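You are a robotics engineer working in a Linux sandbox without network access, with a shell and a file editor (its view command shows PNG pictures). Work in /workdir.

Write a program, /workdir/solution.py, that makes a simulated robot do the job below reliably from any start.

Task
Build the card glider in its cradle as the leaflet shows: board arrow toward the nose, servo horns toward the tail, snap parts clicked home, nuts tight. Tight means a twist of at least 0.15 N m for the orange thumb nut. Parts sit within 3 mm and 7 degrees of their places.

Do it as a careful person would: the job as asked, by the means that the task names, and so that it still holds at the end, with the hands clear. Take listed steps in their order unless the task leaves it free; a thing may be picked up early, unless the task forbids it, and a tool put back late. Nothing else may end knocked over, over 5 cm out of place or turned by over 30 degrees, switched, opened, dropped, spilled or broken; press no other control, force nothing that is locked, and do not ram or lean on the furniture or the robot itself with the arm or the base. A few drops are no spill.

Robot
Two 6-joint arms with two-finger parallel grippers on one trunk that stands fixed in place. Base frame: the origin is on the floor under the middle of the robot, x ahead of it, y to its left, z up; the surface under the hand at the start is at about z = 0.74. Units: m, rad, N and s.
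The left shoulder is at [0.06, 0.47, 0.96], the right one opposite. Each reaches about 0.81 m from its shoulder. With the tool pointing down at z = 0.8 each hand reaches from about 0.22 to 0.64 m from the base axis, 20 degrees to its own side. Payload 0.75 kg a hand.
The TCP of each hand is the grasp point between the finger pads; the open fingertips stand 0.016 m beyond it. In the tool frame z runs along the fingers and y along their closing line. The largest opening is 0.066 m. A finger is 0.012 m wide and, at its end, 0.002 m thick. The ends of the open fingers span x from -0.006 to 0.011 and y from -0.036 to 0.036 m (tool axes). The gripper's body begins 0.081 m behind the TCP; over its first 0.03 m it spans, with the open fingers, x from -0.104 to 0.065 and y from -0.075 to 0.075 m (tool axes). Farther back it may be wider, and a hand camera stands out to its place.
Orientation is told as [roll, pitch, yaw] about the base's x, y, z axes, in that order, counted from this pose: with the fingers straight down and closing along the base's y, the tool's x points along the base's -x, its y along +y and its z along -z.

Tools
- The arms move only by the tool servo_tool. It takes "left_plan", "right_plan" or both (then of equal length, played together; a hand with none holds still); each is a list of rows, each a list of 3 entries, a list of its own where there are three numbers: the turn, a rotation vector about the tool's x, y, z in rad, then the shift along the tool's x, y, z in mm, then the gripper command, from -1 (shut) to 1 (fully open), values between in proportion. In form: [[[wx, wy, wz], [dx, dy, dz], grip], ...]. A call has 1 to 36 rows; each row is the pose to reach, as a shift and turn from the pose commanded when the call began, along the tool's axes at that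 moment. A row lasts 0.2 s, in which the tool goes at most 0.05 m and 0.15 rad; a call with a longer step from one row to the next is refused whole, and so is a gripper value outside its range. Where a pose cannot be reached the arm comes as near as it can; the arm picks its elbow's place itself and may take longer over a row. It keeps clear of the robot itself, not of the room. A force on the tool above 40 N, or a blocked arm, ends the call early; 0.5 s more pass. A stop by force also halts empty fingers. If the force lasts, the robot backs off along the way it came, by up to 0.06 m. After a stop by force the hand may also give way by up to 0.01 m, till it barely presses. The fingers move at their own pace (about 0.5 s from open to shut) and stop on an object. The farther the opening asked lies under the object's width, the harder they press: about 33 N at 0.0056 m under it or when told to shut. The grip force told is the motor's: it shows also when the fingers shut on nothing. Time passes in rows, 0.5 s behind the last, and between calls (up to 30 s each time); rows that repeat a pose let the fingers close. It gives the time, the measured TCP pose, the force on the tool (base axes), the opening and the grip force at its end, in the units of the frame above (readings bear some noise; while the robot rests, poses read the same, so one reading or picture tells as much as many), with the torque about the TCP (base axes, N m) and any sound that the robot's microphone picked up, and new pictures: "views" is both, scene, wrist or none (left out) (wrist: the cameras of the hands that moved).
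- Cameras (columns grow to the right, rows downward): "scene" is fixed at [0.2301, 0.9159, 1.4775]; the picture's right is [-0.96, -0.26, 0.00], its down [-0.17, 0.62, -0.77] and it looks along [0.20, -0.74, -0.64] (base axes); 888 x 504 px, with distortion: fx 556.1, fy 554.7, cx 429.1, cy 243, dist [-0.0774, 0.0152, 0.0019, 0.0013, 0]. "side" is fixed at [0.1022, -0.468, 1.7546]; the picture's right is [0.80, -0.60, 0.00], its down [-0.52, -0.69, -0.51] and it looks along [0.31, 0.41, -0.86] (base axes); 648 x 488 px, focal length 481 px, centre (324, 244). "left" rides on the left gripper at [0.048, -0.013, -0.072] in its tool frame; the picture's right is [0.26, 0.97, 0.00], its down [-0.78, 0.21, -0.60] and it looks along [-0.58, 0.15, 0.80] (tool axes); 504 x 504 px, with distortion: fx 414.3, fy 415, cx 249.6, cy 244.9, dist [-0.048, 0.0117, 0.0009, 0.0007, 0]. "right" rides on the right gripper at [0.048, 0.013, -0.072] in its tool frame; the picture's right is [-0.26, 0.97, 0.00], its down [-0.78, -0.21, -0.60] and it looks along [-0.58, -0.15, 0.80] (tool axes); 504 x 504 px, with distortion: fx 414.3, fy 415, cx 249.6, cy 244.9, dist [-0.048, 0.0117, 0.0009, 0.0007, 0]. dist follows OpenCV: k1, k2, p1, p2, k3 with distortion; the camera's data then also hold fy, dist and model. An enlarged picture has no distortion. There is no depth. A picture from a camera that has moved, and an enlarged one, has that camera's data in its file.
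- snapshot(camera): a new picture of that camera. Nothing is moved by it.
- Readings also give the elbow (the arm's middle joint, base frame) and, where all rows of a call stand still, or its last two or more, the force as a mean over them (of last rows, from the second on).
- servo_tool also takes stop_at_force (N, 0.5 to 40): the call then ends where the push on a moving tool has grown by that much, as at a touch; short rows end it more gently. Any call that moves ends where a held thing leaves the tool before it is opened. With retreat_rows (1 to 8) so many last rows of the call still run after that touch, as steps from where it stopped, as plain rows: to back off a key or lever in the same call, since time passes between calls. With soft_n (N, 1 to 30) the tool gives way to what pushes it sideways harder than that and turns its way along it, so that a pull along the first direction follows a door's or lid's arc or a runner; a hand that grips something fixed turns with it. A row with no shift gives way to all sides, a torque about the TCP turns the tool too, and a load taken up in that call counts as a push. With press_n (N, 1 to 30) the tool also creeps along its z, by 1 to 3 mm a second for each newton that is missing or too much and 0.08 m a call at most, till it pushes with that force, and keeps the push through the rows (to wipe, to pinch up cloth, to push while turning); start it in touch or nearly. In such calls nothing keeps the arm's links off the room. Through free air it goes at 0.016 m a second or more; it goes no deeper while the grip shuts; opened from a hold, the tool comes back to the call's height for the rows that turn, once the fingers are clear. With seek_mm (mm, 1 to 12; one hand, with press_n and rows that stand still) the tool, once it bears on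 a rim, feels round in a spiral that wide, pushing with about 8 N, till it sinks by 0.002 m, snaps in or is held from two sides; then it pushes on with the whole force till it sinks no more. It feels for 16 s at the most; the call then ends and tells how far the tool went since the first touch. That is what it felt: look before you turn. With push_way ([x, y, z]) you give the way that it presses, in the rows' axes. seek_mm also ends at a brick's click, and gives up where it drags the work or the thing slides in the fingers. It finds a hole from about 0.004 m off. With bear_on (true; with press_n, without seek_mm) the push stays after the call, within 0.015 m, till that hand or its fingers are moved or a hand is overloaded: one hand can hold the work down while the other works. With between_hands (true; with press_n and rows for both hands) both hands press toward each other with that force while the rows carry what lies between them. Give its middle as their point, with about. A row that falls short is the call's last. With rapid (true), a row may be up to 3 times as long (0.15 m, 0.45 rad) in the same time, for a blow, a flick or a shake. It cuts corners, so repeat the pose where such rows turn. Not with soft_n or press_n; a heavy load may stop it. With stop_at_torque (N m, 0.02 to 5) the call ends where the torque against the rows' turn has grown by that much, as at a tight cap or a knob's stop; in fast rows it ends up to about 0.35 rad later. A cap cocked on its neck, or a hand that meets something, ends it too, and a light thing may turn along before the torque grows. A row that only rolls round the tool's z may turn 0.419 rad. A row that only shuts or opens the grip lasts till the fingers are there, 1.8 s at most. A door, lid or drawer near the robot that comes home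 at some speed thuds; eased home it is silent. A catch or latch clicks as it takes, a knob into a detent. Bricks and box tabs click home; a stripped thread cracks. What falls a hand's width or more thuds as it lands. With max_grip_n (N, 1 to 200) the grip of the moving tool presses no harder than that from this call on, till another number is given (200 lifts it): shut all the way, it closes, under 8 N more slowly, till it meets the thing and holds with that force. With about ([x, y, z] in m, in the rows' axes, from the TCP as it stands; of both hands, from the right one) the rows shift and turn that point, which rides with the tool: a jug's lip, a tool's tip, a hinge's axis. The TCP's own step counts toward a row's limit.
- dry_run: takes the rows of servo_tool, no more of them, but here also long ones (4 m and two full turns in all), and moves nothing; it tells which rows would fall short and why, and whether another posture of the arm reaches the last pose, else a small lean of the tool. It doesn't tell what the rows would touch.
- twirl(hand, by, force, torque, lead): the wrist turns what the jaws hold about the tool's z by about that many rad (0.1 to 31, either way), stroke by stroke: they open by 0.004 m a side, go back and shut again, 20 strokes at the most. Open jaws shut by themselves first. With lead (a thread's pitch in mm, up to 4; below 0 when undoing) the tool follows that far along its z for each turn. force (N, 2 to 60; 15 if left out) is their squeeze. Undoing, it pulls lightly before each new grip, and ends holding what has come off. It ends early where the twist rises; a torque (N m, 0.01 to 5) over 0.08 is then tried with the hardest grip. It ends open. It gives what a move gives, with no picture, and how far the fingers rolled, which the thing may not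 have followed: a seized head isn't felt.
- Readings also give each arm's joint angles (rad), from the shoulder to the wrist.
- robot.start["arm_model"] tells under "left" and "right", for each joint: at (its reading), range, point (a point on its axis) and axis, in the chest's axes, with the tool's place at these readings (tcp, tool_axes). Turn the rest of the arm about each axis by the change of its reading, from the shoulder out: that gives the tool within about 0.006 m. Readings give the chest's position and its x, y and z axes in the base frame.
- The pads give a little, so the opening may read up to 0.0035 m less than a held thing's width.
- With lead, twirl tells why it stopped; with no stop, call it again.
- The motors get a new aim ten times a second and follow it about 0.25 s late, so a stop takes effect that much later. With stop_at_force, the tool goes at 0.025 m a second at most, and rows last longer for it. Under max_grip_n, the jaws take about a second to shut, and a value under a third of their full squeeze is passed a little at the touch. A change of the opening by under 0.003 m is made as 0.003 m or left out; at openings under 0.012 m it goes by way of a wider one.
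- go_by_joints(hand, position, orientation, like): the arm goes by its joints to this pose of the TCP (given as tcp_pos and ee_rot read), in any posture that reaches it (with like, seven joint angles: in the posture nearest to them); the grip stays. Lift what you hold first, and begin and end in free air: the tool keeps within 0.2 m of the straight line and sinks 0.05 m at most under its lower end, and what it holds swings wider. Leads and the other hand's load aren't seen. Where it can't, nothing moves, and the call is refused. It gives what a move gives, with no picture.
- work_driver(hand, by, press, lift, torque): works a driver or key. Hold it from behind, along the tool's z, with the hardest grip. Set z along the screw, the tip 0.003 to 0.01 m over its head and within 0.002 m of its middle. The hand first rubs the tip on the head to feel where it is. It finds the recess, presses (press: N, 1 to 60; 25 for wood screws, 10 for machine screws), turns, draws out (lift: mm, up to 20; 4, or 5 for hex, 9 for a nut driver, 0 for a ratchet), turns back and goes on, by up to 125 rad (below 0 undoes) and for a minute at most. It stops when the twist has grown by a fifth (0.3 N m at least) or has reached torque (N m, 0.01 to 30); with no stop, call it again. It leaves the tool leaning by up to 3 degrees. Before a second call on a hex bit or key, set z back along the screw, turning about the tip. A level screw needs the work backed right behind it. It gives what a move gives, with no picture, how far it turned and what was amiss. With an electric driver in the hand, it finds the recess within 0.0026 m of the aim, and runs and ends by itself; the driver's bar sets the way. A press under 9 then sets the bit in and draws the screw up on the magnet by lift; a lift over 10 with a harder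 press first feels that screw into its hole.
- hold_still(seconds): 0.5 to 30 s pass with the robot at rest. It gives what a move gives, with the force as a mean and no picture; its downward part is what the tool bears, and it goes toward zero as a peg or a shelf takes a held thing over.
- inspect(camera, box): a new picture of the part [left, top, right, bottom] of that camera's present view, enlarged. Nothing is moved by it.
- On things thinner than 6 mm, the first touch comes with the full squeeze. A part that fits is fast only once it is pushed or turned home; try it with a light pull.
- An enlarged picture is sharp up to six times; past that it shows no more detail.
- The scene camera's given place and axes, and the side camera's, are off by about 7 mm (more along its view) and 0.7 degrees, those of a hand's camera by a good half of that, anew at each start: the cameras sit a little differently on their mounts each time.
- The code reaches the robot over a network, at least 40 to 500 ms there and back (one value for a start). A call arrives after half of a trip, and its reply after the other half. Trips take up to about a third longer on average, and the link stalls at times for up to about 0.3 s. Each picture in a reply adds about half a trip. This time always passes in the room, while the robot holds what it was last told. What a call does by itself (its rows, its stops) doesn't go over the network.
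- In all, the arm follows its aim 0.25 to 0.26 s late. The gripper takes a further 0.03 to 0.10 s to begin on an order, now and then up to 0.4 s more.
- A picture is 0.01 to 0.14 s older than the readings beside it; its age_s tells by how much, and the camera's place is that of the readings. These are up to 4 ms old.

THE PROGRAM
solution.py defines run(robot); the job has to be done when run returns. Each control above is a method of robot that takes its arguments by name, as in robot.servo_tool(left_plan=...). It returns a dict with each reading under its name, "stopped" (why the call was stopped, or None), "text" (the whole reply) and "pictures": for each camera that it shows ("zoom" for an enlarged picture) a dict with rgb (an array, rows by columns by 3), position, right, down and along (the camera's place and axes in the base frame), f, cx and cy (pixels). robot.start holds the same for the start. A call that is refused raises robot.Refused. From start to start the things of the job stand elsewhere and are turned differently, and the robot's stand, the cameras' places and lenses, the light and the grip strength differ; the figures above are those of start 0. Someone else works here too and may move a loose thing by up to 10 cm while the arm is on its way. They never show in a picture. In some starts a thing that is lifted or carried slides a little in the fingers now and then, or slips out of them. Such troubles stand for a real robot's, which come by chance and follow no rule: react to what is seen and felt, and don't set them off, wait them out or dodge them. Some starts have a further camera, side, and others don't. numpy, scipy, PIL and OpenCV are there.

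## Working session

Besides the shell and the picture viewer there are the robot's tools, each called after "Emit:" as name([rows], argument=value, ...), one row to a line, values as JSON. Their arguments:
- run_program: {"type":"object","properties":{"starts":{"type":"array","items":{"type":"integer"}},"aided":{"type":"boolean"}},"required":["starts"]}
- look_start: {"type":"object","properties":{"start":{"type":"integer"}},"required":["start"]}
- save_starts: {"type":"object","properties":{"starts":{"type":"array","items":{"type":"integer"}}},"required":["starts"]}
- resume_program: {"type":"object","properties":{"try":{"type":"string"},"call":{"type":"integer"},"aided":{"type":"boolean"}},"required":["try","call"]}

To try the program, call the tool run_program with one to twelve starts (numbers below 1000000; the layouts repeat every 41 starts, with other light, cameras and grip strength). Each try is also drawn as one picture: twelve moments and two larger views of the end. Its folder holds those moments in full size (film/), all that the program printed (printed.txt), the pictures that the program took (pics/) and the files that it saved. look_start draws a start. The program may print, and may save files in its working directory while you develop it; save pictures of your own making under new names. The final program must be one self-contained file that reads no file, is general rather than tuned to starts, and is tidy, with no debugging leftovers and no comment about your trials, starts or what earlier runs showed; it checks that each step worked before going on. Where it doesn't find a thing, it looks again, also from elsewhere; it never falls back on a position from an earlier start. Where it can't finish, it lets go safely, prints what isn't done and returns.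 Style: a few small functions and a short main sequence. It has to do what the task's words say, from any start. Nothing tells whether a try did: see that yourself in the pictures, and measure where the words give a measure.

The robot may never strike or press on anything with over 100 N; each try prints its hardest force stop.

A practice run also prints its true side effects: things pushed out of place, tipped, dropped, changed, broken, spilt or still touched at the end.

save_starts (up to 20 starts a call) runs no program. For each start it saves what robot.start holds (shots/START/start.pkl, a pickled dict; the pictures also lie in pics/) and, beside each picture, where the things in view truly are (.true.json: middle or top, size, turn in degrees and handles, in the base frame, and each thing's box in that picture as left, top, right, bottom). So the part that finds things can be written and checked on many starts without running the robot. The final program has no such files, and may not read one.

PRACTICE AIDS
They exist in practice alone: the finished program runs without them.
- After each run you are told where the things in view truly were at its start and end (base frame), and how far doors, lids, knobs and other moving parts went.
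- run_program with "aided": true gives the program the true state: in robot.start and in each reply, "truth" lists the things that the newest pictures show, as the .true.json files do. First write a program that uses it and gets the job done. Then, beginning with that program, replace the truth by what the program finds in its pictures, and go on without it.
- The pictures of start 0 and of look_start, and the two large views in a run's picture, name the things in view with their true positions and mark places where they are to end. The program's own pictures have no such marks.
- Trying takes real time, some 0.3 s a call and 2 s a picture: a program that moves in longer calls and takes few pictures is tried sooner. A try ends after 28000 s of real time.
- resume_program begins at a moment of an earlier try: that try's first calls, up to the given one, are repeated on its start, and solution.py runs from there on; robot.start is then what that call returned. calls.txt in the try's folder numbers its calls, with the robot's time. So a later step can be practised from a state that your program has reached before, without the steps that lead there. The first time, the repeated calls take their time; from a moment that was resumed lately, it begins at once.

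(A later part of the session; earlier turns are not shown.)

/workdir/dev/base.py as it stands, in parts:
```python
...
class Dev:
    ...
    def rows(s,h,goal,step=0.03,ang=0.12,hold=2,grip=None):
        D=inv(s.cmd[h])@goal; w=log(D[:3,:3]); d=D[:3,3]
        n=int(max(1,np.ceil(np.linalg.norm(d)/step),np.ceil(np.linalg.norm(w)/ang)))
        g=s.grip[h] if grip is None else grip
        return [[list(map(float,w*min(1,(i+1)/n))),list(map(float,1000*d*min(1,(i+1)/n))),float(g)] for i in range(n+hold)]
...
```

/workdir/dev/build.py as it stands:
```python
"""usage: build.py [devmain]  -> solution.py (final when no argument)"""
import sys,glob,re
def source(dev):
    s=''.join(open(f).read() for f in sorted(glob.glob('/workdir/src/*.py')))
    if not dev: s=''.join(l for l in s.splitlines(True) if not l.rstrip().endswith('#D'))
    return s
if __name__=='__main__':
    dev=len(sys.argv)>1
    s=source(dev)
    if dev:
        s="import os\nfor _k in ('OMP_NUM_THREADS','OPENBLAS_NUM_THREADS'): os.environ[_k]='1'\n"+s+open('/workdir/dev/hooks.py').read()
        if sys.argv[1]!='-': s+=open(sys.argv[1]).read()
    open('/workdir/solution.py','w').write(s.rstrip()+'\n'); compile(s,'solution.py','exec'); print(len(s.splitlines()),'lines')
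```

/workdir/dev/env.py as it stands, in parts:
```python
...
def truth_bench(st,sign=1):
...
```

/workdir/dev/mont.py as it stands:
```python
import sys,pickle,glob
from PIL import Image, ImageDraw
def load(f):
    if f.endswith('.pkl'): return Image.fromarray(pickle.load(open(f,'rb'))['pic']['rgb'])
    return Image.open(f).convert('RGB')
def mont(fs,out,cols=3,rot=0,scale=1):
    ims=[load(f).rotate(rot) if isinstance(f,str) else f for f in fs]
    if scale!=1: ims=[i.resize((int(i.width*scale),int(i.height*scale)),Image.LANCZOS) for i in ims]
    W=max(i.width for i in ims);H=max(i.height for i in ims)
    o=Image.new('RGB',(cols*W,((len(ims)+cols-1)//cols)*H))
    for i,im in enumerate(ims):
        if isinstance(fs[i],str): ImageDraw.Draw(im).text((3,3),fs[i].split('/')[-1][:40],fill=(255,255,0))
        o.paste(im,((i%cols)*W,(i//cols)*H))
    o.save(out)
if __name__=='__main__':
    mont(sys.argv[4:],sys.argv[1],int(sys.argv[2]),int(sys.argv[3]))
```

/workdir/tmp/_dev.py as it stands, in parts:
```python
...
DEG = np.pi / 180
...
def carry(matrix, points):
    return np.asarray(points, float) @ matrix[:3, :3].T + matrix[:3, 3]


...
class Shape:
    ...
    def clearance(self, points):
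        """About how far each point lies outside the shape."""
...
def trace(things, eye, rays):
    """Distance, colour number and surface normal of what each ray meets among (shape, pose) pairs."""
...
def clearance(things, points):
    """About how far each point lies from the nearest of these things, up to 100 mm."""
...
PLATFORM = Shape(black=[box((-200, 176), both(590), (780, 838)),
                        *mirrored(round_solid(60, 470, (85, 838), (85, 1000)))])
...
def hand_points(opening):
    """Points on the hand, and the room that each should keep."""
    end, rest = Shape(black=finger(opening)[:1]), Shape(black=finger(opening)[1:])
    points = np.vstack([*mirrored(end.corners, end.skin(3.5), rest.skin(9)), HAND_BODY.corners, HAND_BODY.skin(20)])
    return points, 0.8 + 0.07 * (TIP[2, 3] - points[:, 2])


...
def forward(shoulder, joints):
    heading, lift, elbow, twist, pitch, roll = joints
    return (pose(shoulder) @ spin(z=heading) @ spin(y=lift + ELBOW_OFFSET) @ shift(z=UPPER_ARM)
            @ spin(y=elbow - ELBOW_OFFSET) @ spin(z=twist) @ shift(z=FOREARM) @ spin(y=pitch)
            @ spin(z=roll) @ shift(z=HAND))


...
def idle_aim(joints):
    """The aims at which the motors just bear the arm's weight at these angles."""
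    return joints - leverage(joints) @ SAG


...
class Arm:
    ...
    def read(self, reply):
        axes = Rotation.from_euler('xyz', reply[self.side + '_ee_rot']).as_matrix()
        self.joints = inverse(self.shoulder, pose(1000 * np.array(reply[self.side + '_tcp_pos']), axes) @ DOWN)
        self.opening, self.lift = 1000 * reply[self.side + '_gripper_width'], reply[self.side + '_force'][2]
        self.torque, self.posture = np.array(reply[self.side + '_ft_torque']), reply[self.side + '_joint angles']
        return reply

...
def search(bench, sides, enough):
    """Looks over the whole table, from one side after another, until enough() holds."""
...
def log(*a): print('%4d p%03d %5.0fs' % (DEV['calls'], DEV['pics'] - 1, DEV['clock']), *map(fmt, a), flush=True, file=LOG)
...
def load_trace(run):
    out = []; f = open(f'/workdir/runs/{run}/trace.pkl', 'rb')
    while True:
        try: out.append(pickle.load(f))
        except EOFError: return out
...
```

```bash
cd /workdir; cat > tmp/t43.py <<'E'
from env import *
b=truth_bench(10,1)
for t in load_trace('025_start10'):
    if t['call'] in (274,282,363,377) or 384<t['call']<400:
        a=b.arms[t['side']=='right']
        for name,j in (('got',t['joints']),('aim',t['aims'][-1])):
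            tool=forward(a.shoulder,j); P=hand_points(round(t['w']))[0]
            pts=carry(tool,P); c=clearance([(PLATFORM,np.eye(4))],pts)
            print(t['call'],name,'%.1f'%c.min(),tool[:3,3].round(),pts[c.argmin()].round(),P[c.argmin()].round(),j.round(2),t['w'], 'x',tool[:3,0].round(2),'z',tool[:3,2].round(2))
E
timeout 300 dev/py tmp/t43.py; dev/m 2 700 runs/025_start10/film/*0[0-1]*; ls runs/025_start10/film | head -30
```

```text
274 got 15.6 [ 220. -296.  818.] [ 192. -304.  849.] [-15. -33. -22.] [0.68 0.11 2.39 0.24 0.85 2.28] 28.9 x [ 0.2   0.98 -0.03] z [-0.26  0.02 -0.97]
274 aim 10.7 [ 216. -293.  805.] [ 186. -306.  849.] [-19. -37. -35.] [0.69 0.15 2.41 0.27 0.79 2.26] 28.9 x [ 0.21  0.98 -0.02] z [-0.26  0.03 -0.97]
282 got 15.4 [ 221. -287.  821.] [ 191. -296.  852.] [ 16.  33. -22.] [ 0.72  0.12  2.36  0.21  0.87 -0.78] 28.9 x [-0.22 -0.97  0.06] z [-0.25 -0.01 -0.97]
282 aim 10.4 [ 217. -285.  803.] [ 186. -297.  847.] [ 20.  37. -35.] [ 0.73  0.16  2.39  0.23  0.79 -0.8 ] 28.9 x [-0.22 -0.97  0.05] z [-0.24  0.   -0.97]
363 got 16.2 [ 221. -321.  826.] [ 192. -344.  846.] [-15. -33. -22.] [0.25 0.02 2.63 0.84 0.79 1.19] 28.9 x [0.13 0.87 0.48] z [-0.2   0.49 -0.84]
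363 aim 6.3 [ 215. -306.  802.] [ 182. -347.  836.] [-22. -39. -44.] [0.31 0.13 2.66 1.04 0.69 1.02] 28.9 x [0.13 0.86 0.5 ] z [-0.19  0.51 -0.83]
377 got 3.9 [ 206. -288.  782.] [ 180. -332.  838.] [-25.  50. -52.] [ 0.8   0.18  2.47  0.2   0.6  -2.31] 51.8 x [ 0.97 -0.21 -0.15] z [-0.15  0.   -0.99]
377 aim 3.7 [ 206. -288.  775.] [ 180. -331.  832.] [-25.  50. -52.] [ 0.8   0.21  2.48  0.21  0.58 -2.32] 51.8 x [ 0.97 -0.21 -0.15] z [-0.16  0.01 -0.99]
385 got 25.2 [ 222. -289.  787.] [ 201. -293.  861.] [ 48.  -9. -60.] [0.6  0.3  2.33 0.4  0.86 0.5 ] 51.8 x [-0.89  0.2   0.41] z [-0.4   0.09 -0.91]
385 aim 25.0 [ 221. -288.  787.] [ 193. -309.  863.] [ 53. -26. -60.] [0.6  0.29 2.33 0.41 0.86 0.49] 51.8 x [-0.89  0.19  0.41] z [-0.4   0.09 -0.91]
386 got 24.8 [ 222. -289.  786.] [ 194. -309.  863.] [ 53. -26. -60.] [0.6  0.3  2.33 0.4  0.86 0.49] 51.8 x [-0.89  0.19  0.41] z [-0.4   0.09 -0.91]
386 aim 24.6 [ 222. -288.  786.] [ 193. -309.  863.] [ 53. -26. -60.] [0.6  0.29 2.33 0.41 0.86 0.48] 51.8 x [-0.89  0.19  0.41] z [-0.4   0.09 -0.91]
387 got 23.7 [ 221. -289.  785.] [ 193. -309.  862.] [ 53. -26. -60.] [0.59 0.3  2.33 0.4  0.86 0.49] 51.8 x [-0.89  0.19  0.42] z [-0.41  0.08 -0.91]
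387 aim 24.3 [ 223. -288.  786.] [ 194. -309.  862.] [ 53. -26. -60.] [0.6  0.29 2.33 0.41 0.85 0.48] 51.8 x [-0.89  0.19  0.41] z [-0.4   0.09 -0.91]
388 got 22.9 [ 222. -288.  784.] [ 194. -309.  861.] [ 53. -26. -60.] [0.6  0.3  2.33 0.41 0.85 0.49] 51.8 x [-0.89  0.19  0.41] z [-0.4   0.09 -0.91]
388 aim 23.9 [ 223. -287.  786.] [ 194. -308.  862.] [ 53. -26. -60.] [0.6  0.29 2.33 0.41 0.85 0.48] 51.8 x [-0.89  0.19  0.4 ] z [-0.39  0.09 -0.91]
389 got 14.3 [ 217. -288.  776.] [ 189. -308.  852.] [ 53. -26. -60.] [0.61 0.32 2.34 0.42 0.81 0.48] 51.8 x [-0.89  0.2   0.41] z [-0.4   0.09 -0.91]
389 aim 14.9 [ 216. -287.  776.] [ 188. -307.  853.] [ 53. -26. -60.] [0.61 0.32 2.35 0.43 0.82 0.47] 51.8 x [-0.89  0.19  0.41] z [-0.4   0.09 -0.91]
390 got 13.9 [ 217. -288.  775.] [ 188. -308.  852.] [ 53. -26. -60.] [0.61 0.33 2.34 0.42 0.82 0.48] 36.6 x [-0.89  0.2   0.41] z [-0.4   0.08 -0.91]
390 aim 14.9 [ 216. -287.  776.] [ 188. -307.  853.] [ 53. -26. -60.] [0.61 0.32 2.35 0.43 0.82 0.47] 36.6 x [-0.89  0.19  0.41] z [-0.4   0.09 -0.91]
391 got 23.2 [ 218. -288.  817.] [ 199. -305.  806.] [  9. -20.  16.] [0.61 0.19 2.33 0.37 0.95 0.55] 36.6 x [-0.89  0.19  0.41] z [-0.4   0.08 -0.91]
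391 aim 28.6 [ 223. -284.  822.] [ 205. -301.  811.] [  9. -20.  16.] [0.61 0.17 2.33 0.37 0.95 0.56] 36.6 x [-0.9   0.19  0.39] z [-0.38  0.1  -0.92]
392 got 23.4 [ 218. -288.  817.] [ 199. -305.  806.] [  9. -20.  16.] [0.61 0.19 2.33 0.37 0.95 0.55] 36.6 x [-0.89  0.19  0.41] z [-0.4   0.08 -0.91]
392 aim 28.6 [ 223. -284.  822.] [ 205. -301.  811.] [  9. -20.  16.] [0.61 0.17 2.33 0.37 0.95 0.56] 36.6 x [-0.9   0.19  0.39] z [-0.38  0.1  -0.92]
393 got 99.2 [353.  -5. 890.] [275.  -9. 975.] [ 32. -76. -81.] [0.94 0.6  1.3  0.23 1.02 2.27] 36.6 x [-0.14  0.94  0.3 ] z [-0.02  0.3  -0.95]
393 aim 100.0 [358.   0. 899.] [376.   6. 884.] [-1. 18. 16.] [0.94 0.59 1.27 0.23 1.03 2.27] 36.6 x [-0.14  0.94  0.32] z [-0.01  0.32 -0.95]
394 got 76.7 [326.  66. 808.] [253.  66. 897.] [ 32. -76. -81.] [1.04 0.85 1.13 0.28 0.89 2.44] 36.6 x [-0.01  0.93  0.36] z [-0.04  0.36 -0.93]
394 aim 78.9 [329.  71. 816.] [255.  69. 905.] [ 32. -76. -81.] [1.04 0.84 1.12 0.28 0.87 2.44] 36.6 x [-0.01  0.93  0.38] z [-0.03  0.38 -0.93]
395 got 78.4 [328.  65. 780.] [254.  64. 869.] [ 32. -76. -81.] [1.03 0.89 1.14 0.3  0.83 2.41] 36.6 x [-0.02  0.93  0.36] z [-0.04  0.36 -0.93]
395 aim 80.2 [330.  67. 785.] [256.  65. 873.] [ 32. -76. -81.] [1.03 0.89 1.14 0.3  0.82 2.42] 36.6 x [-0.01  0.93  0.37] z [-0.03  0.37 -0.93]
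396 got 78.6 [328.  64. 777.] [255.  64. 866.] [ 32. -76. -81.] [1.04 0.9  1.14 0.29 0.83 2.42] 36.6 x [-0.01  0.94  0.35] z [-0.04  0.35 -0.93]
396 aim 80.2 [330.  67. 782.] [256.  66. 871.] [ 32. -76. -81.] [1.03 0.89 1.14 0.3  0.82 2.42] 36.6 x [-0.01  0.93  0.37] z [-0.03  0.37 -0.93]
397 got 78.3 [327.  64. 774.] [254.  64. 863.] [ 32. -76. -81.] [1.04 0.9  1.14 0.29 0.82 2.42] 36.6 x [-0.01  0.94  0.35] z [-0.04  0.35 -0.94]
397 aim 80.1 [330.  67. 780.] [256.  66. 869.] [ 32. -76. -81.] [1.03 0.9  1.14 0.3  0.81 2.42] 36.6 x [-0.01  0.93  0.37] z [-0.03  0.37 -0.93]
398 got 78.5 [327.  65. 771.] [255.  12. 840.] [-25. -76. -81.] [1.04 0.91 1.15 0.3  0.81 2.42] 36.6 x [0.   0.93 0.36] z [-0.04  0.36 -0.93]
398 aim 80.0 [330.  68. 778.] [256.  66. 867.] [ 32. -76. -81.] [1.03 0.9  1.14 0.3  0.81 2.41] 36.6 x [-0.01  0.93  0.37] z [-0.03  0.37 -0.93]
399 got 78.2 [328.  65. 770.] [254.  64. 859.] [ 32. -76. -81.] [1.03 0.91 1.15 0.31 0.8  2.4 ] 36.6 x [-0.01  0.93  0.36] z [-0.04  0.36 -0.93]
399 aim 79.8 [330.  67. 776.] [256.  66. 865.] [ 32. -76. -81.] [1.03 0.9  1.14 0.3  0.8  2.41] 36.6 x [-0.01  0.93  0.37] z [-0.03  0.37 -0.93]
00_0s.png
01_56s.png
02_120s.png
03_228s.png
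04_371s.png
05_578s.png
06_878s.png
07_1082s.png
08_1336s.png
09_1650s.png
10_2031s.png
11_2425s.png
```

```bash
cd /workdir; cat > tmp/t43.py <<'E'
from env import *
import glob
b=truth_bench(10,1); rows=[]
P=hand_points(66)[0]
for f in sorted(glob.glob('/workdir/runs/02[345]_start*/trace.pkl')):
    run=f.split('/')[-2]; log_=open(f'/workdir/runs/{run}/log.txt').read()
    bad=[int(l.split()[0])+1 for l in log_.split('\n') if "robot's body" in l]; w={'left':66,'right':66}
    for t in load_trace(run):
        a=b.arms[t['side']=='right']; w0=w[t['side']]; w[t['side']]=t['w']
        for name,j in (('got',t['joints']),('aim',t['aims'][-1])):
            tool=forward(a.shoulder,j)
            if tool[0,3]<300 and tool[2,3]<900 and (name=='aim' or t['call'] in bad):
                pts=carry(tool,P); c=clearance([(PLATFORM,np.eye(4))],pts)
                c0=clearance([(PLATFORM,np.eye(4))],carry(tool,hand_points(round(max(w0,t['w'])))[0])).min()
                rows.append((c.min(),c0,run,t['call'],t['call'] in bad,name,w0,t['w'],pts[c.argmin()].round(),P[c.argmin()].round()))
rows.sort(key=lambda r:r[0])
for r in [r for r in rows if r[4]]+[r for r in rows if not r[4]][:24]: print('%.1f %.1f'%r[:2],*r[2:])
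E
timeout 400 dev/py tmp/t43.py
```

```text
-8.9 -8.9 025_start10 363 True aim 65.9 28.9 [ 167. -329.  825.] [-15. -51. -22.]
-4.3 -4.3 025_start10 274 True aim 65.9 28.9 [ 172. -294.  832.] [-10. -48. -15.]
-4.2 -4.2 025_start10 282 True aim 65.9 28.9 [ 171. -287.  834.] [ 13.  50. -19.]
2.0 2.0 025_start10 274 True got 65.9 28.9 [ 178. -293.  838.] [ -6. -45.  -8.]
2.2 2.2 025_start10 282 True got 65.9 28.9 [ 178. -290.  833.] [12. 42. -1.]
2.3 3.7 025_start10 377 True aim 51.8 51.8 [ 178. -338.  832.] [-25.  57. -52.]
2.5 3.9 025_start10 377 True got 51.8 51.8 [ 178. -339.  838.] [-25.  57. -52.]
3.0 3.0 025_start10 363 True got 65.9 28.9 [ 178. -330.  841.] [ -6. -45.  -8.]
-1.8 17.6 025_start11 204 False aim 26.9 26.9 [174. -15. 822.] [-22. -58. -44.]
-1.8 17.6 025_start11 205 False aim 26.9 11.799999999999999 [174. -15. 822.] [-22. -58. -44.]
1.0 20.4 025_start11 202 False aim 26.9 26.9 [177. -16. 838.] [-22. -58. -44.]
1.4 20.9 025_start11 203 False aim 26.9 26.9 [177. -16. 838.] [-22. -58. -44.]
3.2 3.2 025_start11 200 False aim 65.8 26.9 [179. -12. 841.] [-19. -55. -35.]
3.2 19.7 025_start11 201 False aim 26.9 26.9 [179. -12. 841.] [-19. -55. -35.]
4.7 6.2 025_start10 373 False aim 51.8 51.8 [ 181. -339.  843.] [-25.  57. -52.]
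4.9 5.5 025_start10 372 False aim 51.8 51.8 [ 180. -339.  843.] [-25.  57. -52.]
5.2 8.6 025_start10 869 False aim 37.400000000000006 37.400000000000006 [ 181. -383.  776.] [12. 42. -1.]
5.2 8.6 025_start10 870 False aim 37.400000000000006 21.5 [ 181. -383.  776.] [12. 42. -1.]
5.3 5.3 025_start1 528 False aim 66.0 66.0 [ 181. -236.  841.] [ 68.  26. -60.]
5.3 5.3 025_start1 529 False aim 66.0 59.0 [ 181. -236.  841.] [ 68.  26. -60.]
5.6 7.1 025_start10 374 False aim 51.8 51.8 [ 182. -338.  842.] [-25.  57. -52.]
5.7 5.7 025_start10 360 False aim 65.9 65.9 [ 182. -327.  840.] [ -5. -39.   6.]
5.7 5.7 025_start10 361 False aim 65.9 65.9 [ 182. -327.  840.] [ -5. -39.   6.]
5.7 5.7 023_start2 360 False aim 26.9 26.9 [174. 350. 844.] [ 68.  26. -60.]
5.7 5.7 023_start2 361 False aim 26.9 12.200000000000001 [174. 350. 844.] [ 68.  26. -60.]
5.9 5.9 023_start5 172 False aim 47.800000000000004 47.800000000000004 [177.  46. 844.] [-25. -76. -81.]
5.9 5.9 023_start2 359 False aim 26.9 26.9 [174. 349. 844.] [ 68.  26. -60.]
6.0 6.0 023_start5 173 False aim 47.800000000000004 47.800000000000004 [176.  46. 844.] [-25. -76. -81.]
6.0 7.0 023_start5 176 False aim 47.800000000000004 47.800000000000004 [182.  30. 815.] [-25. -57. -52.]
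6.0 7.0 023_start5 177 False aim 47.800000000000004 32.800000000000004 [182.  30. 815.] [-25. -57. -52.]
6.1 6.1 023_start2 358 False aim 26.9 26.9 [174. 349. 844.] [ 68.  26. -60.]
6.2 7.7 025_start10 375 False aim 51.8 51.8 [ 182. -338.  842.] [-25.  57. -52.]
```

```bash
cd /workdir; awk '$1>=828 && $1<=875' runs/025_start5/log.txt | grep -v "blob\|stray" | cut -c1-190; echo; echo ==== 4;  awk '$1>=128 && $1<=190' runs/025_start4/log.txt | grep -v "blob\|stray\|swing\|cradle\|base" | cut -c1-190
```

```text
 831 p134  1809s    close 14 [-0.81 -0.85 -3.22 | 0.11 0.20 -0.07] [-10.2, -10.2, -0.3]
 832 p134  1810s    close 14 [0.55 0.42 -0.31 | 0.37 -0.03 -0.07] [-9.2, -10.8, 1.3]
 833 p134  1811s    close 0 [1.60 1.10 4.19 | 0.53 -0.54 -0.09] [-4.8, -5.4, 3.6]
 834 p134  1813s    close 0 [0.66 -0.06 -2.23 | 0.01 -0.09 -0.09] [-16.9, -19.1, 0.7]
 835 p134  1814s stroke right 17 lean 7.13 [1.26 0.34 -1.02 | 0.05 -0.13 -0.10]
 836 p134  1818s    twist -0.03 roll -61 miss [-1.98 -2.16 -2.05] [-0.31  6.57] w 40.20 [-10.3, -9.4, -3.2] [0.16, -0.3, -0.03]
 838 p134  1823s    twist 0.14 roll -3 miss [-2.42 -2.28 -1.83] [-4.06 13.26] w 22.10 [3.8, 2.7, 1.7] [0.08, 0.12, 0.16]
 839 p134  1826s    twist 0.11 roll 57 miss [-8.02  2.03 -2.64] [-3.27 14.28] w 19.80 [-5.4, -4.1, -0.6] [0.04, -0.15, 0.14]
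 843 p134  1838s    close 14 [0.86 -0.07 -0.01 | 0.05 -0.05 -0.10] [-13.7, -14.6, -0.6]
 844 p134  1839s    close 0 [-1.90 -2.01 -3.25 | -0.53 0.51 0.03] [-13.2, -14.5, 1.3]
 845 p134  1840s    close 0 [-0.52 0.35 -2.44 | 0.06 0.23 -0.01] [6.8, 6.2, -6.3]
 846 p134  1841s stroke right 17 lean 6.95 [-0.09 0.65 -0.04 | 0.10 0.20 0.05]
 847 p134  1845s    twist -0.06 roll -61 miss [-0.82 -1.65 -1.95] [0.18 5.51] w 39.70 [-6.6, -6.9, -1.7] [0.23, -0.21, -0.06]
 849 p134  1850s    twist 0.05 roll -3 miss [-5.91 -6.55 -3.59] [-2.79 14.96] w 17.40 [4.0, 4.3, 8.3] [-0.35, 0.26, 0.03]
 850 p134  1853s    >> servo_tool stopped in row 11 (right hand): the held thing left the tool; the commanded pose is now the measured one 
 851 p134  1854s TROUBLE the right arm was stopped on its way
 851 p134  1854s CHECKPOINT trouble real 3204 cpu 381
 852 p134  1856s swing right False 0 room 21.44 wanted 20 out False False
 854 p135  1859s cradle right 0.72 237 [0.14 0.10 0.21 | -0.24 -0.28 -0.12] prior 1.78
 854 p135  1859s base 0.75 247 [-0.03 0.02 0.00 | 0.10 0.13 0.07] shifted 0.75 [-0.03 0.03 -0.04 | 0.13 0.21 0.09]
 854 p135  1859s nut 0.73 [0.40 -0.13 0.64 | 0.09 -0.07 -0.05]
 855 p135  1862s    close 14 [-0.26 -1.37 -2.68 | -0.30 0.15 0.31] [-16.5, -18.3, -0.8]
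 856 p135  1864s    close 14 [-0.13 -0.83 -2.87 | -0.17 0.04 0.42] [-0.4, -0.4, 2.0]
 857 p135  1865s    close 0 [-0.62 0.83 4.12 | -0.11 0.01 -0.09] [-15.0, -16.9, 2.4]
 858 p135  1866s    close 0 [0.21 1.65 2.52 | 0.02 -0.10 -0.09] [-10.8, -13.7, 2.3]
 859 p135  1868s    close 0 [0.76 2.32 2.42 | 0.23 -0.29 -0.09] [-4.0, -3.8, 4.2]
 860 p135  1869s    close 0 [-0.11 1.34 -1.59 | -0.03 -0.07 -0.09] [-11.8, -12.3, 0.8]
 861 p135  1871s    close 0 [-0.12 1.24 -1.89 | -0.03 -0.07 -0.08] [-0.7, -1.5, 1.5]
 862 p135  1872s    close 0 [-0.24 1.11 -2.09 | -0.11 0.01 -0.09] [1.2, 1.2, 1.9]
 864 p135  1875s stroke right 15 lean 6.28 [-1.00 -1.26 -3.24 | -0.60 0.41 0.31]
 865 p135  1878s    twist -0.00 roll -55 miss [0.91 0.12 0.73] [ 0.54 -3.17] w 39.00 [-5.1, -5.5, -1.4] [-0.01, -0.14, -0.01]
 867 p135  1883s    twist 0.24 roll -4 miss [-0.98 -0.17  1.83] [ 0.09 -6.81] w 22.60 [-20.2, -22.8, -1.9] [0.27, -0.16, 0.24]
 870 p135  1886s    close 14 [-0.50 -1.67 -0.98 | -0.34 0.27 0.08] [20.3, 22.8, -3.1]
 871 p135  1888s    close 14 [-0.41 -1.77 -0.68 | -0.31 0.31 0.03] [11.2, 11.8, -5.1]
 872 p135  1889s    close 14 [0.57 -0.68 -0.07 | -0.03 0.01 -0.26] [14.3, 13.7, -3.2]
 873 p135  1891s    close 0 [-0.16 -0.26 1.31 | -0.01 0.14 -0.07] [-13.7, -16.3, 2.6]
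 874 p135  1892s stroke right 15 lean 7.08 [0.18 0.16 1.31 | 0.12 0.02 -0.07]
 875 p135  1896s    twist -0.03 roll -54 miss [ 0.84 -0.36  0.08] [ 2.26 -5.14] w 39.50 [4.7, 3.8, -2.1] [0.03, -0.19, -0.02]

==== 4
 128 p034   321s    close 0 [0.38 0.15 0.19 | -0.07 -0.04 0.11] [-7.8, -4.3, 6.1]
 129 p034   322s shut 32.70 34 [0.43 -0.11 -0.02 | -0.02 0.03 -0.13]
 131 p035   325s held receiver 0.48 164 [0.83 -0.58 -1.12 | 0.18 -0.02 -0.10]
 131 p035   325s held receiver 0.54 151 [2.25 -0.05 -4.18 | 0.47 1.03 0.04]
 135 p036   339s held receiver 0.58 149 [0.26 0.01 -0.37 | -0.02 -0.09 0.12]
 135 p036   339s OFF [-0.65 1.26 32.17 | 0.23 0.39 -0.06]
 137 p037   344s held receiver 0.51 149 [0.02 -0.03 0.02 | -0.09 -0.06 -0.03]
 137 p037   344s OFF [-0.15 0.99 12.65 | 0.14 -0.05 0.21]
 137 p037   344s CHECKPOINT lined up real 823 cpu 119
 137 p037   344s    lower [0.97 0.17 12.65 | -0.05 -0.14 0.21] lead -8 [-1.0, -1.5, 3.3]
 138 p037   348s    lower [-0.39 -0.77 7.26 | -0.39 0.34 0.35] lead -14 [-11.7, -12.1, 2.8]
 139 p037   350s    lower [-0.73 -0.90 5.84 | -0.45 0.45 0.27] lead -14 [-12.0, -12.4, 2.7]
 140 p037   351s    lower [0.92 0.83 4.93 | -0.06 0.20 -0.20] lead -15 [3.3, 3.2, 2.8]
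 141 p037   352s    lower [0.17 -0.12 3.00 | -0.18 0.35 -0.20] lead -13 [-1.1, -0.7, 2.2]
 142 p037   354s    lower [-0.18 0.23 2.63 | -0.06 0.23 0.14] lead -8 [-5.1, -5.5, 3.8]
 143 p037   356s    lower [-0.27 0.52 1.02 | -0.07 0.23 0.14] lead -7 [-2.3, -2.2, 4.6]
 143 p037   356s HEIGHT receiver 1.02
 147 p038   360s FINAL receiver 0.47 0.56 [-0.16 0.29 1.05 | -0.03 -1.61 0.22] [-0.50 -0.20 6.13 | -1.03 -1.81 0.23]
 147 p038   360s TROUBLE the receiver is not down in its seat
 147 p038   360s CHECKPOINT trouble real 858 cpu 122
 151 p039   376s lettering [ 0.89  0.   -0.15  0.  ]
 151 p039   376s closely receiver 0.55 level [0.   0.   0.   0.48] lean [0.55] [-1.61 -1.47 -4.67 | -0.90 4.37 -0.48] up [-0.04 -0.04  1.  ] truth [1.55 5.98 0.85 0.36 3.24]
 151 p039   376s PLAN receiver | left w34 o48 c0.5 lean 20 at [460.  21.] | left w34 o43 c0.9 lean 23 at [462.  19.]
 153 p040   382s again receiver 0.51 [-0.54 0.90 -0.34 | 0.08 -1.43 -0.56]
 155 p041   385s again receiver 0.55 [1.37 -0.37 -1.81 | 0.32 0.13 -0.52]
 156 p041   387s    close 14 [-0.51 -1.54 1.01 | -0.05 -0.13 -0.10] [-12.3, 12.4, 4.0]
 157 p041   388s    close 14 [-0.28 -1.77 1.01 | -0.17 -0.23 -0.11] [-8.0, 7.9, 2.4]
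 158 p041   390s    close 14 [0.18 -2.52 1.40 | -0.05 -0.08 -0.29] [-14.3, 13.4, 1.3]
 159 p041   391s    close 14 [1.13 -1.64 0.69 | 0.18 -0.25 -0.05] [-0.3, -0.7, 2.7]
 160 p041   393s    close 14 [1.04 -1.52 0.39 | 0.24 -0.25 0.00] [1.3, -2.2, 1.9]
 161 p041   394s    close 14 [-0.63 -0.27 -0.28 | 0.48 0.23 -0.19] [-5.7, 5.5, 1.8]
 162 p041   395s    close 0 [0.78 -0.04 0.95 | 0.19 0.13 -0.09] [-13.3, 12.0, 3.6]
 163 p041   397s shut 33.00 34 [-0.44 0.79 -0.88 | 0.15 0.19 0.03]
 165 p042   400s held receiver 0.54 210 [-0.06 -0.02 0.30 | 1.05 0.99 0.07]
 167 p043   403s held receiver 0.53 211 [0.10 -0.10 -0.33 | 0.53 -0.18 0.15]
 167 p043   403s OFF [-1.29 -0.08 30.34 | 0.21 0.54 0.10]
 169 p044   409s held receiver 0.58 210 [-0.07 0.05 0.34 | 0.10 0.43 0.06]
 169 p044   409s OFF [-0.41 0.82 13.54 | 0.20 -0.40 0.10]
 169 p044   409s CHECKPOINT lined up real 967 cpu 137
 169 p044   409s    lower [0.81 0.41 13.55 | -0.40 -0.21 0.10] lead -8 [-0.4, 0.5, 4.7]
 170 p044   414s    lower [0.64 0.77 9.46 | -0.28 -0.10 0.17] lead -9 [-2.8, 2.9, 4.2]
 171 p044   416s    lower [0.64 0.77 9.16 | -0.28 -0.10 0.22] lead -10 [-2.4, 2.3, 3.7]
 172 p044   417s    lower [0.74 0.97 8.86 | -0.28 -0.10 0.22] lead -10 [-1.1, 1.5, 4.0]
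 173 p044   419s    lower [0.75 0.81 8.67 | -0.41 -0.15 -0.16] lead -11 [-8.8, 7.8, 2.9]
 174 p044   420s    lower [0.68 0.87 8.46 | -0.29 -0.20 -0.14] lead -11 [-6.5, 7.0, 3.6]
 175 p044   422s    lower [-0.44 -0.49 8.57 | -0.57 0.07 -0.01] lead -11 [-1.8, 2.6, 3.4]
 176 p044   423s    lower [-0.45 -0.29 7.68 | -0.57 0.07 -0.01] lead -10 [-3.4, 3.5, 3.4]
 177 p044   424s    lower [-0.09 -0.38 6.67 | -0.57 -0.04 0.03] lead -9 [-2.6, 2.4, 4.2]
 178 p044   426s    lower [0.92 0.18 5.76 | -0.47 -0.30 -0.09] lead -8 [-1.5, 3.1, 4.4]
 179 p044   428s    lower [0.52 0.21 3.37 | -0.41 -0.31 -0.09] lead -8 [-2.7, 3.4, 3.6]
 180 p044   429s    lower [-0.49 0.63 -0.31 | -0.16 0.11 0.37] lead -9 [-0.3, 1.0, 4.7]
 180 p044   429s HEIGHT receiver -0.31
 184 p045   434s FINAL receiver 0.54 0.54 [-0.34 -0.05 0.06 | -0.44 -0.61 0.23] [-0.34 -0.13 0.13 | -0.66 -0.71 0.10]
 184 p045   434s CHECKPOINT battery real 1000 cpu 140
 187 p046   444s lettering [1.43 0.  ]
 187 p046   444s closely battery 0.60 level [0.59 0.59 0.6  0.6 ] lean [0.64 0.64 0.64 0.63] [0.99 0.22 -0.29 | -0.31 -1.16 0.18] up [ 0.01 -0.01  1.  ] truth [ 5.63  3.48 -0.05  0.1   0.87]
 187 p046   444s again nut 0.37 [0.50 0.44 0.58 | 0.22 0.10 2.48]
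 187 p046   444s PLAN battery | right w30 o44 c0.4 lean 7 at [ 330. -437.] | right w30 o39 c0.4 lean 8 at [463. -83.]
 189 p047   453s again battery 0.00 [-170.05 527.62 -734.95 | 0.19 0.86 -20.10]
 189 p047   453s TROUBLE the battery is not where it was
 189 p047   453s CHECKPOINT trouble real 1037 cpu 146
```

```bash
cd /workdir; cat > tmp/t44.py <<'E'
from env import *
run,lo,hi=sys.argv[1],int(sys.argv[2]),int(sys.argv[3])
for t in load_trace(run):
    if lo<=t['call']<=hi:
        a=t['aims'][-1]
        print(t['call'],len(t['aims']),'j',t['joints'][1:3].round(4),'roll %.0f'%(t['joints'][5]/DEG),'lead',(1000*(a-idle_aim(t['joints']))).round(0),'daim',(1000*(a-t['was']))[1:3].round(0),'w %.1f'%t['w'],t['F'],'q3 %.3f'%t['q'][2])
E
timeout 100 dev/py tmp/t44.py 025_start5 815 880; for s in 0 1 3 4 5 6 8 9 10 11 13; do echo $s $(grep -c " stroke " runs/025_start$s/log.txt) $(grep -c "twist" runs/025_start$s/log.txt) $(grep "twist" runs/025_start$s/log.txt | awk '{for(i=1;i<=NF;i++) if($i=="w" && $(i+1)<20.5) c++} END{print "narrow", c+0}') $(grep " nut 0" runs/025_start$s/log.txt | grep -v "again\|closely\|held\|FINAL\|stray\|blob" | awk '{printf "%s:%s ", $3, $8}'); done
```

```text
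815 2 j [1.01 0.74] roll -54 lead [-2.  2. -9.  2.  5. -1.] daim [0. 0.] w 23.5 [2.1, 2.7, -0.3] q3 0.000
816 9 j [1.01 0.73] roll -3 lead [-1.  3.  3.  2. -4.  7.] daim [0. 0.] w 23.4 [-3.3, -4.1, -0.5] q3 0.000
817 9 j [1.01 0.73] roll 50 lead [ -1.   1.   5.   0. -11.   2.] daim [0. 0.] w 23.7 [-7.5, -7.7, -0.6] q3 0.000
818 2 j [1.01 0.74] roll 50 lead [  1.   1. -10.   1.   8.  -5.] daim [-1. -5.] w 23.5 [13.0, 15.5, -1.0] q3 0.000
819 2 j [1.01 0.74] roll 50 lead [ 1.  1. -8. -1.  6.  0.] daim [0. 0.] w 39.5 [8.0, 9.2, -1.3] q3 0.000
820 18 j [0.99 0.76] roll 21 lead [ -3. -18.   2.   2.  -6.  -4.] daim [-41.  28.] w 39.5 [10.0, 12.3, -4.9] q3 0.000
821 14 j [0.98 0.74] roll -2 lead [ -3.  12.  -2.   4.  -1. -10.] daim [ 29. -24.] w 39.5 [-15.5, -16.1, 0.2] q3 0.000
822 4 j [1.01 0.74] roll -2 lead [ -3.  14.   6.   4.  -5. -10.] daim [25.  9.] w 39.5 [-2.4, -1.2, 4.1] q3 0.000
823 2 j [1.01 0.73] roll -2 lead [ 0.  1.  3. -0. -0.  1.] daim [-14.  -6.] w 39.5 [7.9, 7.3, -0.1] q3 0.000
824 11 j [1.01 0.75] roll -54 lead [ -3.   1. -11.   6.   9.  -6.] daim [0. 0.] w 39.5 [11.0, 11.8, -1.3] q3 0.000
825 2 j [1.01 0.75] roll -54 lead [ -1.   1. -10.   5.   9.  -5.] daim [0. 0.] w 23.4 [4.3, 4.8, 0.2] q3 0.000
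826 10 j [1.01 0.74] roll -2 lead [ 0.  1. -3.  0.  3.  0.] daim [0. 0.] w 22.6 [9.5, 10.4, -0.5] q3 0.000
827 9 j [1.01 0.74] roll 49 lead [-8.  2. -4. -2. -9. 13.] daim [0. 0.] w 20.2 [-4.8, -3.0, 0.2] q3 0.000
828 2 j [1.   0.75] roll 49 lead [ 1.  1. -7. -3.  6.  1.] daim [-2.  4.] w 20.2 [5.9, 6.5, -1.2] q3 0.000
829 2 j [1.   0.75] roll 49 lead [ 1.  2. -7. -3.  6.  1.] daim [0. 0.] w 40.2 [-5.0, -5.3, 0.4] q3 0.000
830 18 j [0.99 0.76] roll 19 lead [ -1. -21.   2.  -2.  -7.  -2.] daim [-40.  20.] w 40.2 [1.1, 1.4, -6.7] q3 0.000
831 13 j [0.98 0.76] roll -2 lead [ -1.  17. -22.  -1.  16.  -2.] daim [ 31. -27.] w 40.2 [-10.2, -10.2, -0.3] q3 0.000
832 4 j [0.98 0.75] roll -2 lead [ -1.  16. -11.  -2.   9.  -2.] daim [0. 0.] w 40.2 [-9.2, -10.8, 1.3] q3 0.000
833 3 j [1.   0.74] roll -2 lead [  3.  24. -13.  -2.   8.   2.] daim [25. -3.] w 40.2 [-4.8, -5.4, 3.6] q3 0.000
834 4 j [1.01 0.74] roll -2 lead [ 3. 15. -7. -1.  4.  1.] daim [5. 0.] w 40.2 [-16.9, -19.1, 0.7] q3 0.000
835 2 j [1.01 0.73] roll -2 lead [ 0. -2.  8. -0. -5.  0.] daim [-15.   7.] w 40.2 [7.5, 8.6, -1.2] q3 0.000
836 10 j [1.01 0.74] roll -61 lead [-2. -2.  1.  3. -4. -7.] daim [0. 0.] w 40.2 [-10.3, -9.4, -3.2] q3 0.000
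837 2 j [1.01 0.74] roll -62 lead [ 2. -1.  0.  1.  2. -1.] daim [0. 0.] w 23.7 [11.2, 11.2, -0.6] q3 0.000
838 10 j [1.01 0.74] roll -3 lead [ 1.  2. -6.  2. -4. 14.] daim [0. 0.] w 22.1 [3.8, 2.7, 1.7] q3 0.000
839 11 j [1.01 0.74] roll 57 lead [-10.   1.  -7.  -3.  -1.   8.] daim [0. 0.] w 19.8 [-5.4, -4.1, -0.6] q3 0.000
840 2 j [1.01 0.75] roll 57 lead [ 1.  3. -2. -4. -3.  3.] daim [-1.  7.] w 19.8 [7.7, 8.9, 0.1] q3 0.000
841 2 j [1.01 0.74] roll 56 lead [ 0.  1.  0. -2. -5. 11.] daim [0. 0.] w 39.7 [-4.2, -5.1, -1.1] q3 0.000
842 18 j [0.98 0.78] roll 25 lead [ -1. -13.  -9.  -1.   9.  -3.] daim [-44.  22.] w 39.7 [16.0, 18.6, -4.5] q3 0.000
843 16 j [0.98 0.74] roll -2 lead [-1. 12. -3.  3.  3. -4.] daim [ 31. -33.] w 39.7 [-13.7, -14.6, -0.6] q3 0.000
844 4 j [1.01 0.74] roll -2 lead [ 3. 11.  2.  3. -9. -2.] daim [25.  9.] w 39.7 [-13.2, -14.5, 1.3] q3 0.000
845 3 j [1.01 0.74] roll -2 lead [  3. -19.  -5.  -1.  -1.   4.] daim [-28. -12.] w 39.7 [6.8, 6.2, -6.3] q3 0.000
846 2 j [1.01 0.73] roll -3 lead [ 0.  1.  7. -0. -6.  1.] daim [19.  5.] w 39.7 [-13.5, -14.4, -1.4] q3 0.000
847 10 j [1.01 0.74] roll -61 lead [-2.  1.  1.  5.  1. -9.] daim [0. 0.] w 39.7 [-6.6, -6.9, -1.7] q3 0.000
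848 2 j [1.01 0.73] roll -62 lead [ 1. -1.  8.  1. -6.  5.] daim [0. 0.] w 22.7 [4.4, 3.6, 0.0] q3 0.000
849 10 j [1.01 0.74] roll -3 lead [  2.   4.  -9.  -1. -27.   7.] daim [0. 0.] w 17.4 [4.0, 4.3, 8.3] q3 0.000
851 11 j [1.01 0.75] roll 57 lead [-21.   4. -13. -14.  -9.  -7.] daim [0. 0.] w 0.0 [-1.0, 0.0, 0.6] q3 0.000
852 4 j [0.86 0.93] roll 60 lead [  4. -12.  -2.  -6.  -0.   5.] daim [-152.  171.] w 9.9 [14.5, 19.3, -3.3] q3 0.000
853 8 j [0.94 0.71] roll -2 lead [  1.  23. -17.   1.   8.  -6.] daim [ 111. -231.] w 65.9 [-16.8, -18.6, -1.6] q3 0.000
854 1 j [0.95 0.7 ] roll -2 lead [  1.  18. -11.   1.   3.  -4.] daim [0. 0.] w 65.9 [-17.7, -17.9, -1.5] q3 0.000
855 6 j [0.99 0.74] roll -3 lead [ 3. 11.  3. -2. -3.  3.] daim [35. 46.] w 42.1 [-16.5, -18.3, -0.8] q3 0.000
856 4 j [0.99 0.74] roll -3 lead [ 3. 12.  0. -1. -1.  7.] daim [0. 0.] w 39.0 [-0.4, -0.4, 2.0] q3 0.000
857 3 j [1.01 0.72] roll -2 lead [  0.  12.   2.   5. -11.  -1.] daim [ 22. -18.] w 39.0 [-15.0, -16.9, 2.4] q3 0.000
858 4 j [1.02 0.71] roll -2 lead [ -0.  12.   7.   4. -10.  -2.] daim [5. 0.] w 39.0 [-10.8, -13.7, 2.3] q3 0.000
859 4 j [1.01 0.72] roll -2 lead [-1. 16.  4.  2. -3. -3.] daim [3. 0.] w 39.0 [-4.0, -3.8, 4.2] q3 0.000
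860 4 j [1.02 0.72] roll -2 lead [-1. 15. -1.  1.  3. -4.] daim [3. 0.] w 39.0 [-11.8, -12.3, 0.8] q3 0.000
861 4 j [1.02 0.72] roll -2 lead [-1. 16. -2.  0.  6. -5.] daim [0. 0.] w 39.0 [-0.7, -1.5, 1.5] q3 0.000
862 4 j [1.02 0.72] roll -2 lead [-2. 14.  1. -1.  5. -6.] daim [0. 0.] w 39.0 [1.2, 1.2, 1.9] q3 0.000
863 4 j [1.02 0.72] roll -3 lead [-0. 12. -2. -2. -3.  2.] daim [0. 0.] w 39.0 [-14.1, -13.9, 0.4] q3 0.000
864 2 j [1.02 0.72] roll -3 lead [ 0.  0.  2. -0. -0.  0.] daim [-12.   2.] w 39.0 [12.1, 12.8, -1.1] q3 0.000
865 10 j [1.02 0.72] roll -55 lead [-1. -0.  5.  0. -5. -2.] daim [0. 0.] w 39.0 [-5.1, -5.5, -1.4] q3 0.000
866 2 j [1.02 0.72] roll -55 lead [-2. -1.  2.  2. -5.  2.] daim [0. 0.] w 22.6 [-14.9, -13.0, -0.6] q3 0.000
867 9 j [1.02 0.71] roll -4 lead [  1.   0.   9.  -1. -15.  25.] daim [0. 0.] w 22.6 [-20.2, -22.8, -1.9] q3 0.000
868 2 j [1.02 0.71] roll -4 lead [-0.  0. -1.  0.  1. -0.] daim [-0. -9.] w 22.6 [3.6, 4.1, -1.3] q3 0.000
869 2 j [1.02 0.71] roll -4 lead [-0.  0. -1.  0.  0. -0.] daim [0. 0.] w 39.5 [5.2, 5.0, -1.4] q3 0.000
870 4 j [0.99 0.73] roll -3 lead [ -1. -15.   6.   3.  -3.   6.] daim [-49.  25.] w 39.5 [20.3, 22.8, -3.1] q3 0.000
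871 4 j [0.99 0.73] roll -3 lead [ -1. -15.   6.   4.  -8.   6.] daim [0. 0.] w 39.5 [11.2, 11.8, -5.1] q3 0.000
872 4 j [0.99 0.73] roll -2 lead [ -1. -14.   6.   6.  -5.   1.] daim [0. 0.] w 39.5 [14.3, 13.7, -3.2] q3 0.000
873 4 j [1.01 0.73] roll -2 lead [ 3. 15. -4.  1. -8. -3.] daim [ 53. -15.] w 39.5 [-13.7, -16.3, 2.6] q3 0.000
874 2 j [1.01 0.73] roll -2 lead [-0.  1. -1. -0.  4.  0.] daim [-15.   4.] w 39.5 [12.2, 13.6, 0.7] q3 0.000
875 9 j [1.01 0.72] roll -54 lead [-3. -2.  4.  9. -0. -6.] daim [0. 0.] w 39.5 [4.7, 3.8, -2.1] q3 0.000
876 2 j [1.01 0.73] roll -54 lead [-3. -1. -3.  7.  3. -4.] daim [0. 0.] w 22.1 [-0.1, 0.9, 0.7] q3 0.000
877 3 j [1.01 0.74] roll -54 lead [ 4.  2. -8.  3.  7. 40.] daim [0. 0.] w 22.1 [19.0, 17.8, 0.3] q3 0.000
878 2 j [1.01 0.73] roll -54 lead [ 0. -1.  2. -0. -2. -2.] daim [-2.  8.] w 22.1 [4.2, 6.3, -0.3] q3 0.000
879 2 j [1.01 0.73] roll -54 lead [-0. -1.  2. -0. -2. -2.] daim [0. 0.] w 40.2 [4.8, 5.4, -0.4] q3 0.000
880 18 j [0.97 0.7 ] roll -11 lead [  3.  16. -22.  -4.  17.   9.] daim [-23. -60.] w 65.9 [4.6, 3.9, 0.5] q3 0.000
0 47 171 narrow 0 1309s:7.22 2301s:1.16 2373s:7.17 2900s:1.53
1 28 144 narrow 1 1312s:7.22 2037s:1.03 2095s:7.13 2476s:0.91
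3 54 174 narrow 3 1252s:7.02 2288s:1.35 2354s:7.34 2891s:1.75
4 35 165 narrow 0 1361s:7.12 2174s:1.31 2241s:7.58 2680s:1.85
5 30 127 narrow 3 1252s:6.74 1859s:0.64 1907s:0.72 1961s:6.70 2332s:0.87
6 46 168 narrow 0 1319s:7.23 2298s:1.28 2356s:7.15 2828s:1.19
8 54 161 narrow 0 1597s:7.23 2905s:1.28 2968s:7.20 3501s:1.28
9 27 118 narrow 4 1357s:7.73 1965s:1.82 2038s:7.45 2456s:1.55
10 16 124 narrow 0 1336s:7.69 1827s:1.75 1883s:6.62 2244s:1.02
11 33 144 narrow 0 1234s:7.45 2154s:1.54 2231s:7.29 2746s:1.28
13 37 161 narrow 2 1456s:6.85 2227s:0.87 2276s:7.14 2760s:1.15
```

```bash
cd /workdir; grep -h "heard" runs/025_*/log.txt | sed 's/.*heard/heard/' | sort | uniq -c; cat > tmp/t45.py <<'E'
import re,glob,sys,numpy as np
free=[]
for f in sorted(glob.glob(f'/workdir/runs/{sys.argv[1]}_start*/log.txt')):
    seq=[]
    for l in open(f):
        m=re.search(r'twist (\S+) roll (\S+) .* w (\S+)',l)
        if m and float(m.group(3))<30: seq.append((float(m.group(1)),float(m.group(3))))
        if re.search(r's nut \d',l):
            if seq:
                print(f.split('/')[-2][4:],len(seq),'max early %.2f |'%max([s[0] for s in seq[:len(seq)*2//3]]+[0]),' '.join('%.2f'%a+('(w%.0f)'%w if w<21 else '') for a,w in seq[-14:])); free+=[s[0] for s in seq[:len(seq)*2//3]]
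            seq=[]
print(np.percentile(free,[5,50,90,95,99]))
E
timeout 60 python tmp/t45.py 025
```

```text
     56 heard: snap
start0 63 max early 0.08 | 0.00 0.05 0.05 0.18 0.08 0.15 0.13 0.22 0.18 0.21 0.22 0.23 0.22 0.34
start0 53 max early 0.11 | 0.25 0.21 0.17 0.18 0.12 0.10 0.08 0.02 0.07 0.13 0.20 0.25 0.28 0.30
start1 64 max early 0.09 | 0.30(w16) 0.22 0.23 0.21 0.21 0.17 0.20 0.16 0.01 -0.02 0.09 0.16 0.24 0.33
start1 39 max early 0.10 | 0.03 0.06 0.05 0.01 0.04 0.02 0.01 0.08 0.05 0.03 0.05 0.22 0.26 0.32
start10 50 max early 0.12 | 0.25 0.15 0.17 0.16 0.19 0.13 0.09 0.12 0.06 0.04 0.04 0.27 0.26 0.33
start10 46 max early 0.13 | 0.03 0.13 0.07 0.02 0.21 0.14 0.08 0.07 0.14 0.09 -0.06 0.15 0.21 0.33
start11 60 max early 0.09 | 0.02 0.20 0.13 0.11 0.14 -0.04 0.06 -0.02 0.16 0.19 0.23 0.28 0.29 0.40
start11 45 max early 0.13 | 0.07 0.09 0.01 0.02 0.07 0.18 0.09 0.13 0.16 0.20 0.24 0.22 0.28 0.31
start13 67 max early 0.09 | -0.08(w12) 0.13 -0.00 0.20 0.08 0.02 0.11 0.04 0.09 0.12 0.16 0.17 0.28 0.34
start13 50 max early 0.12 | 0.19(w19) 0.22 0.20 0.24 0.07 0.03 0.05 0.06 0.12 0.19 0.17 0.19 0.24 0.31
start3 65 max early 0.11 | 0.13 0.17 0.15 0.17 0.15 0.11 0.20 0.17 0.17 0.25 0.22 0.27 0.26 0.29
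start3 51 max early 0.13 | 0.21 0.22 0.18 0.08 0.08 0.15 0.15 0.19 0.25 0.25 0.23 0.24 0.24 0.31
start4 77 max early 0.09 | 0.18 0.25 -0.03 0.01 0.14 0.09 0.10 0.11 0.17 0.16 0.20 0.16 0.22 0.31
start4 42 max early 0.09 | 0.09 0.01 0.07 0.08 0.02 0.02 0.07 0.22 0.17 0.17 0.20 0.24 0.28 0.31
start5 47 max early 0.09 | -0.00(w21) 0.05 0.09 0.06 0.01 0.05 0.07 0.04 0.03 -0.01 0.11(w20) 0.14 0.11(w20) 0.05(w17)
start5 2 max early 0.24 | 0.24 0.40
start5 39 max early 0.11 | 0.10 0.09 0.04 0.04 0.09 0.02 0.10 0.05 0.06 0.08 0.17 0.20 0.24 0.30
start6 63 max early 0.13 | 0.17 0.09 0.06 0.14 0.10 0.04 0.04 0.02 -0.05 0.06 0.21 0.28 0.28 0.31
start6 41 max early 0.10 | 0.04 0.08 0.09 0.06 0.04 0.05 0.07 0.02 0.21 0.20 0.21 0.26 0.28 0.25
start8 55 max early 0.11 | 0.03 0.05 0.04 0.05 0.07 0.11 0.11 0.15 0.02 -0.00 0.17 0.14 0.19 0.31
start8 41 max early 0.09 | 0.08 0.04 0.06 0.08 0.08 0.01 0.06 0.07 0.17 0.18 0.23 0.26 0.28 0.30
start9 46 max early 0.16 | 0.02 -0.02 0.23 0.13 0.20 0.11 0.05 0.09 0.06 -0.03 -0.02 0.17 0.27 0.30
start9 39 max early 0.10 | -0.01 0.06 0.07 0.06 0.07 0.02 -0.01 0.05 0.03 0.06 0.09 0.12 0.25 0.31
[0.     0.05   0.09   0.1    0.1244]
```

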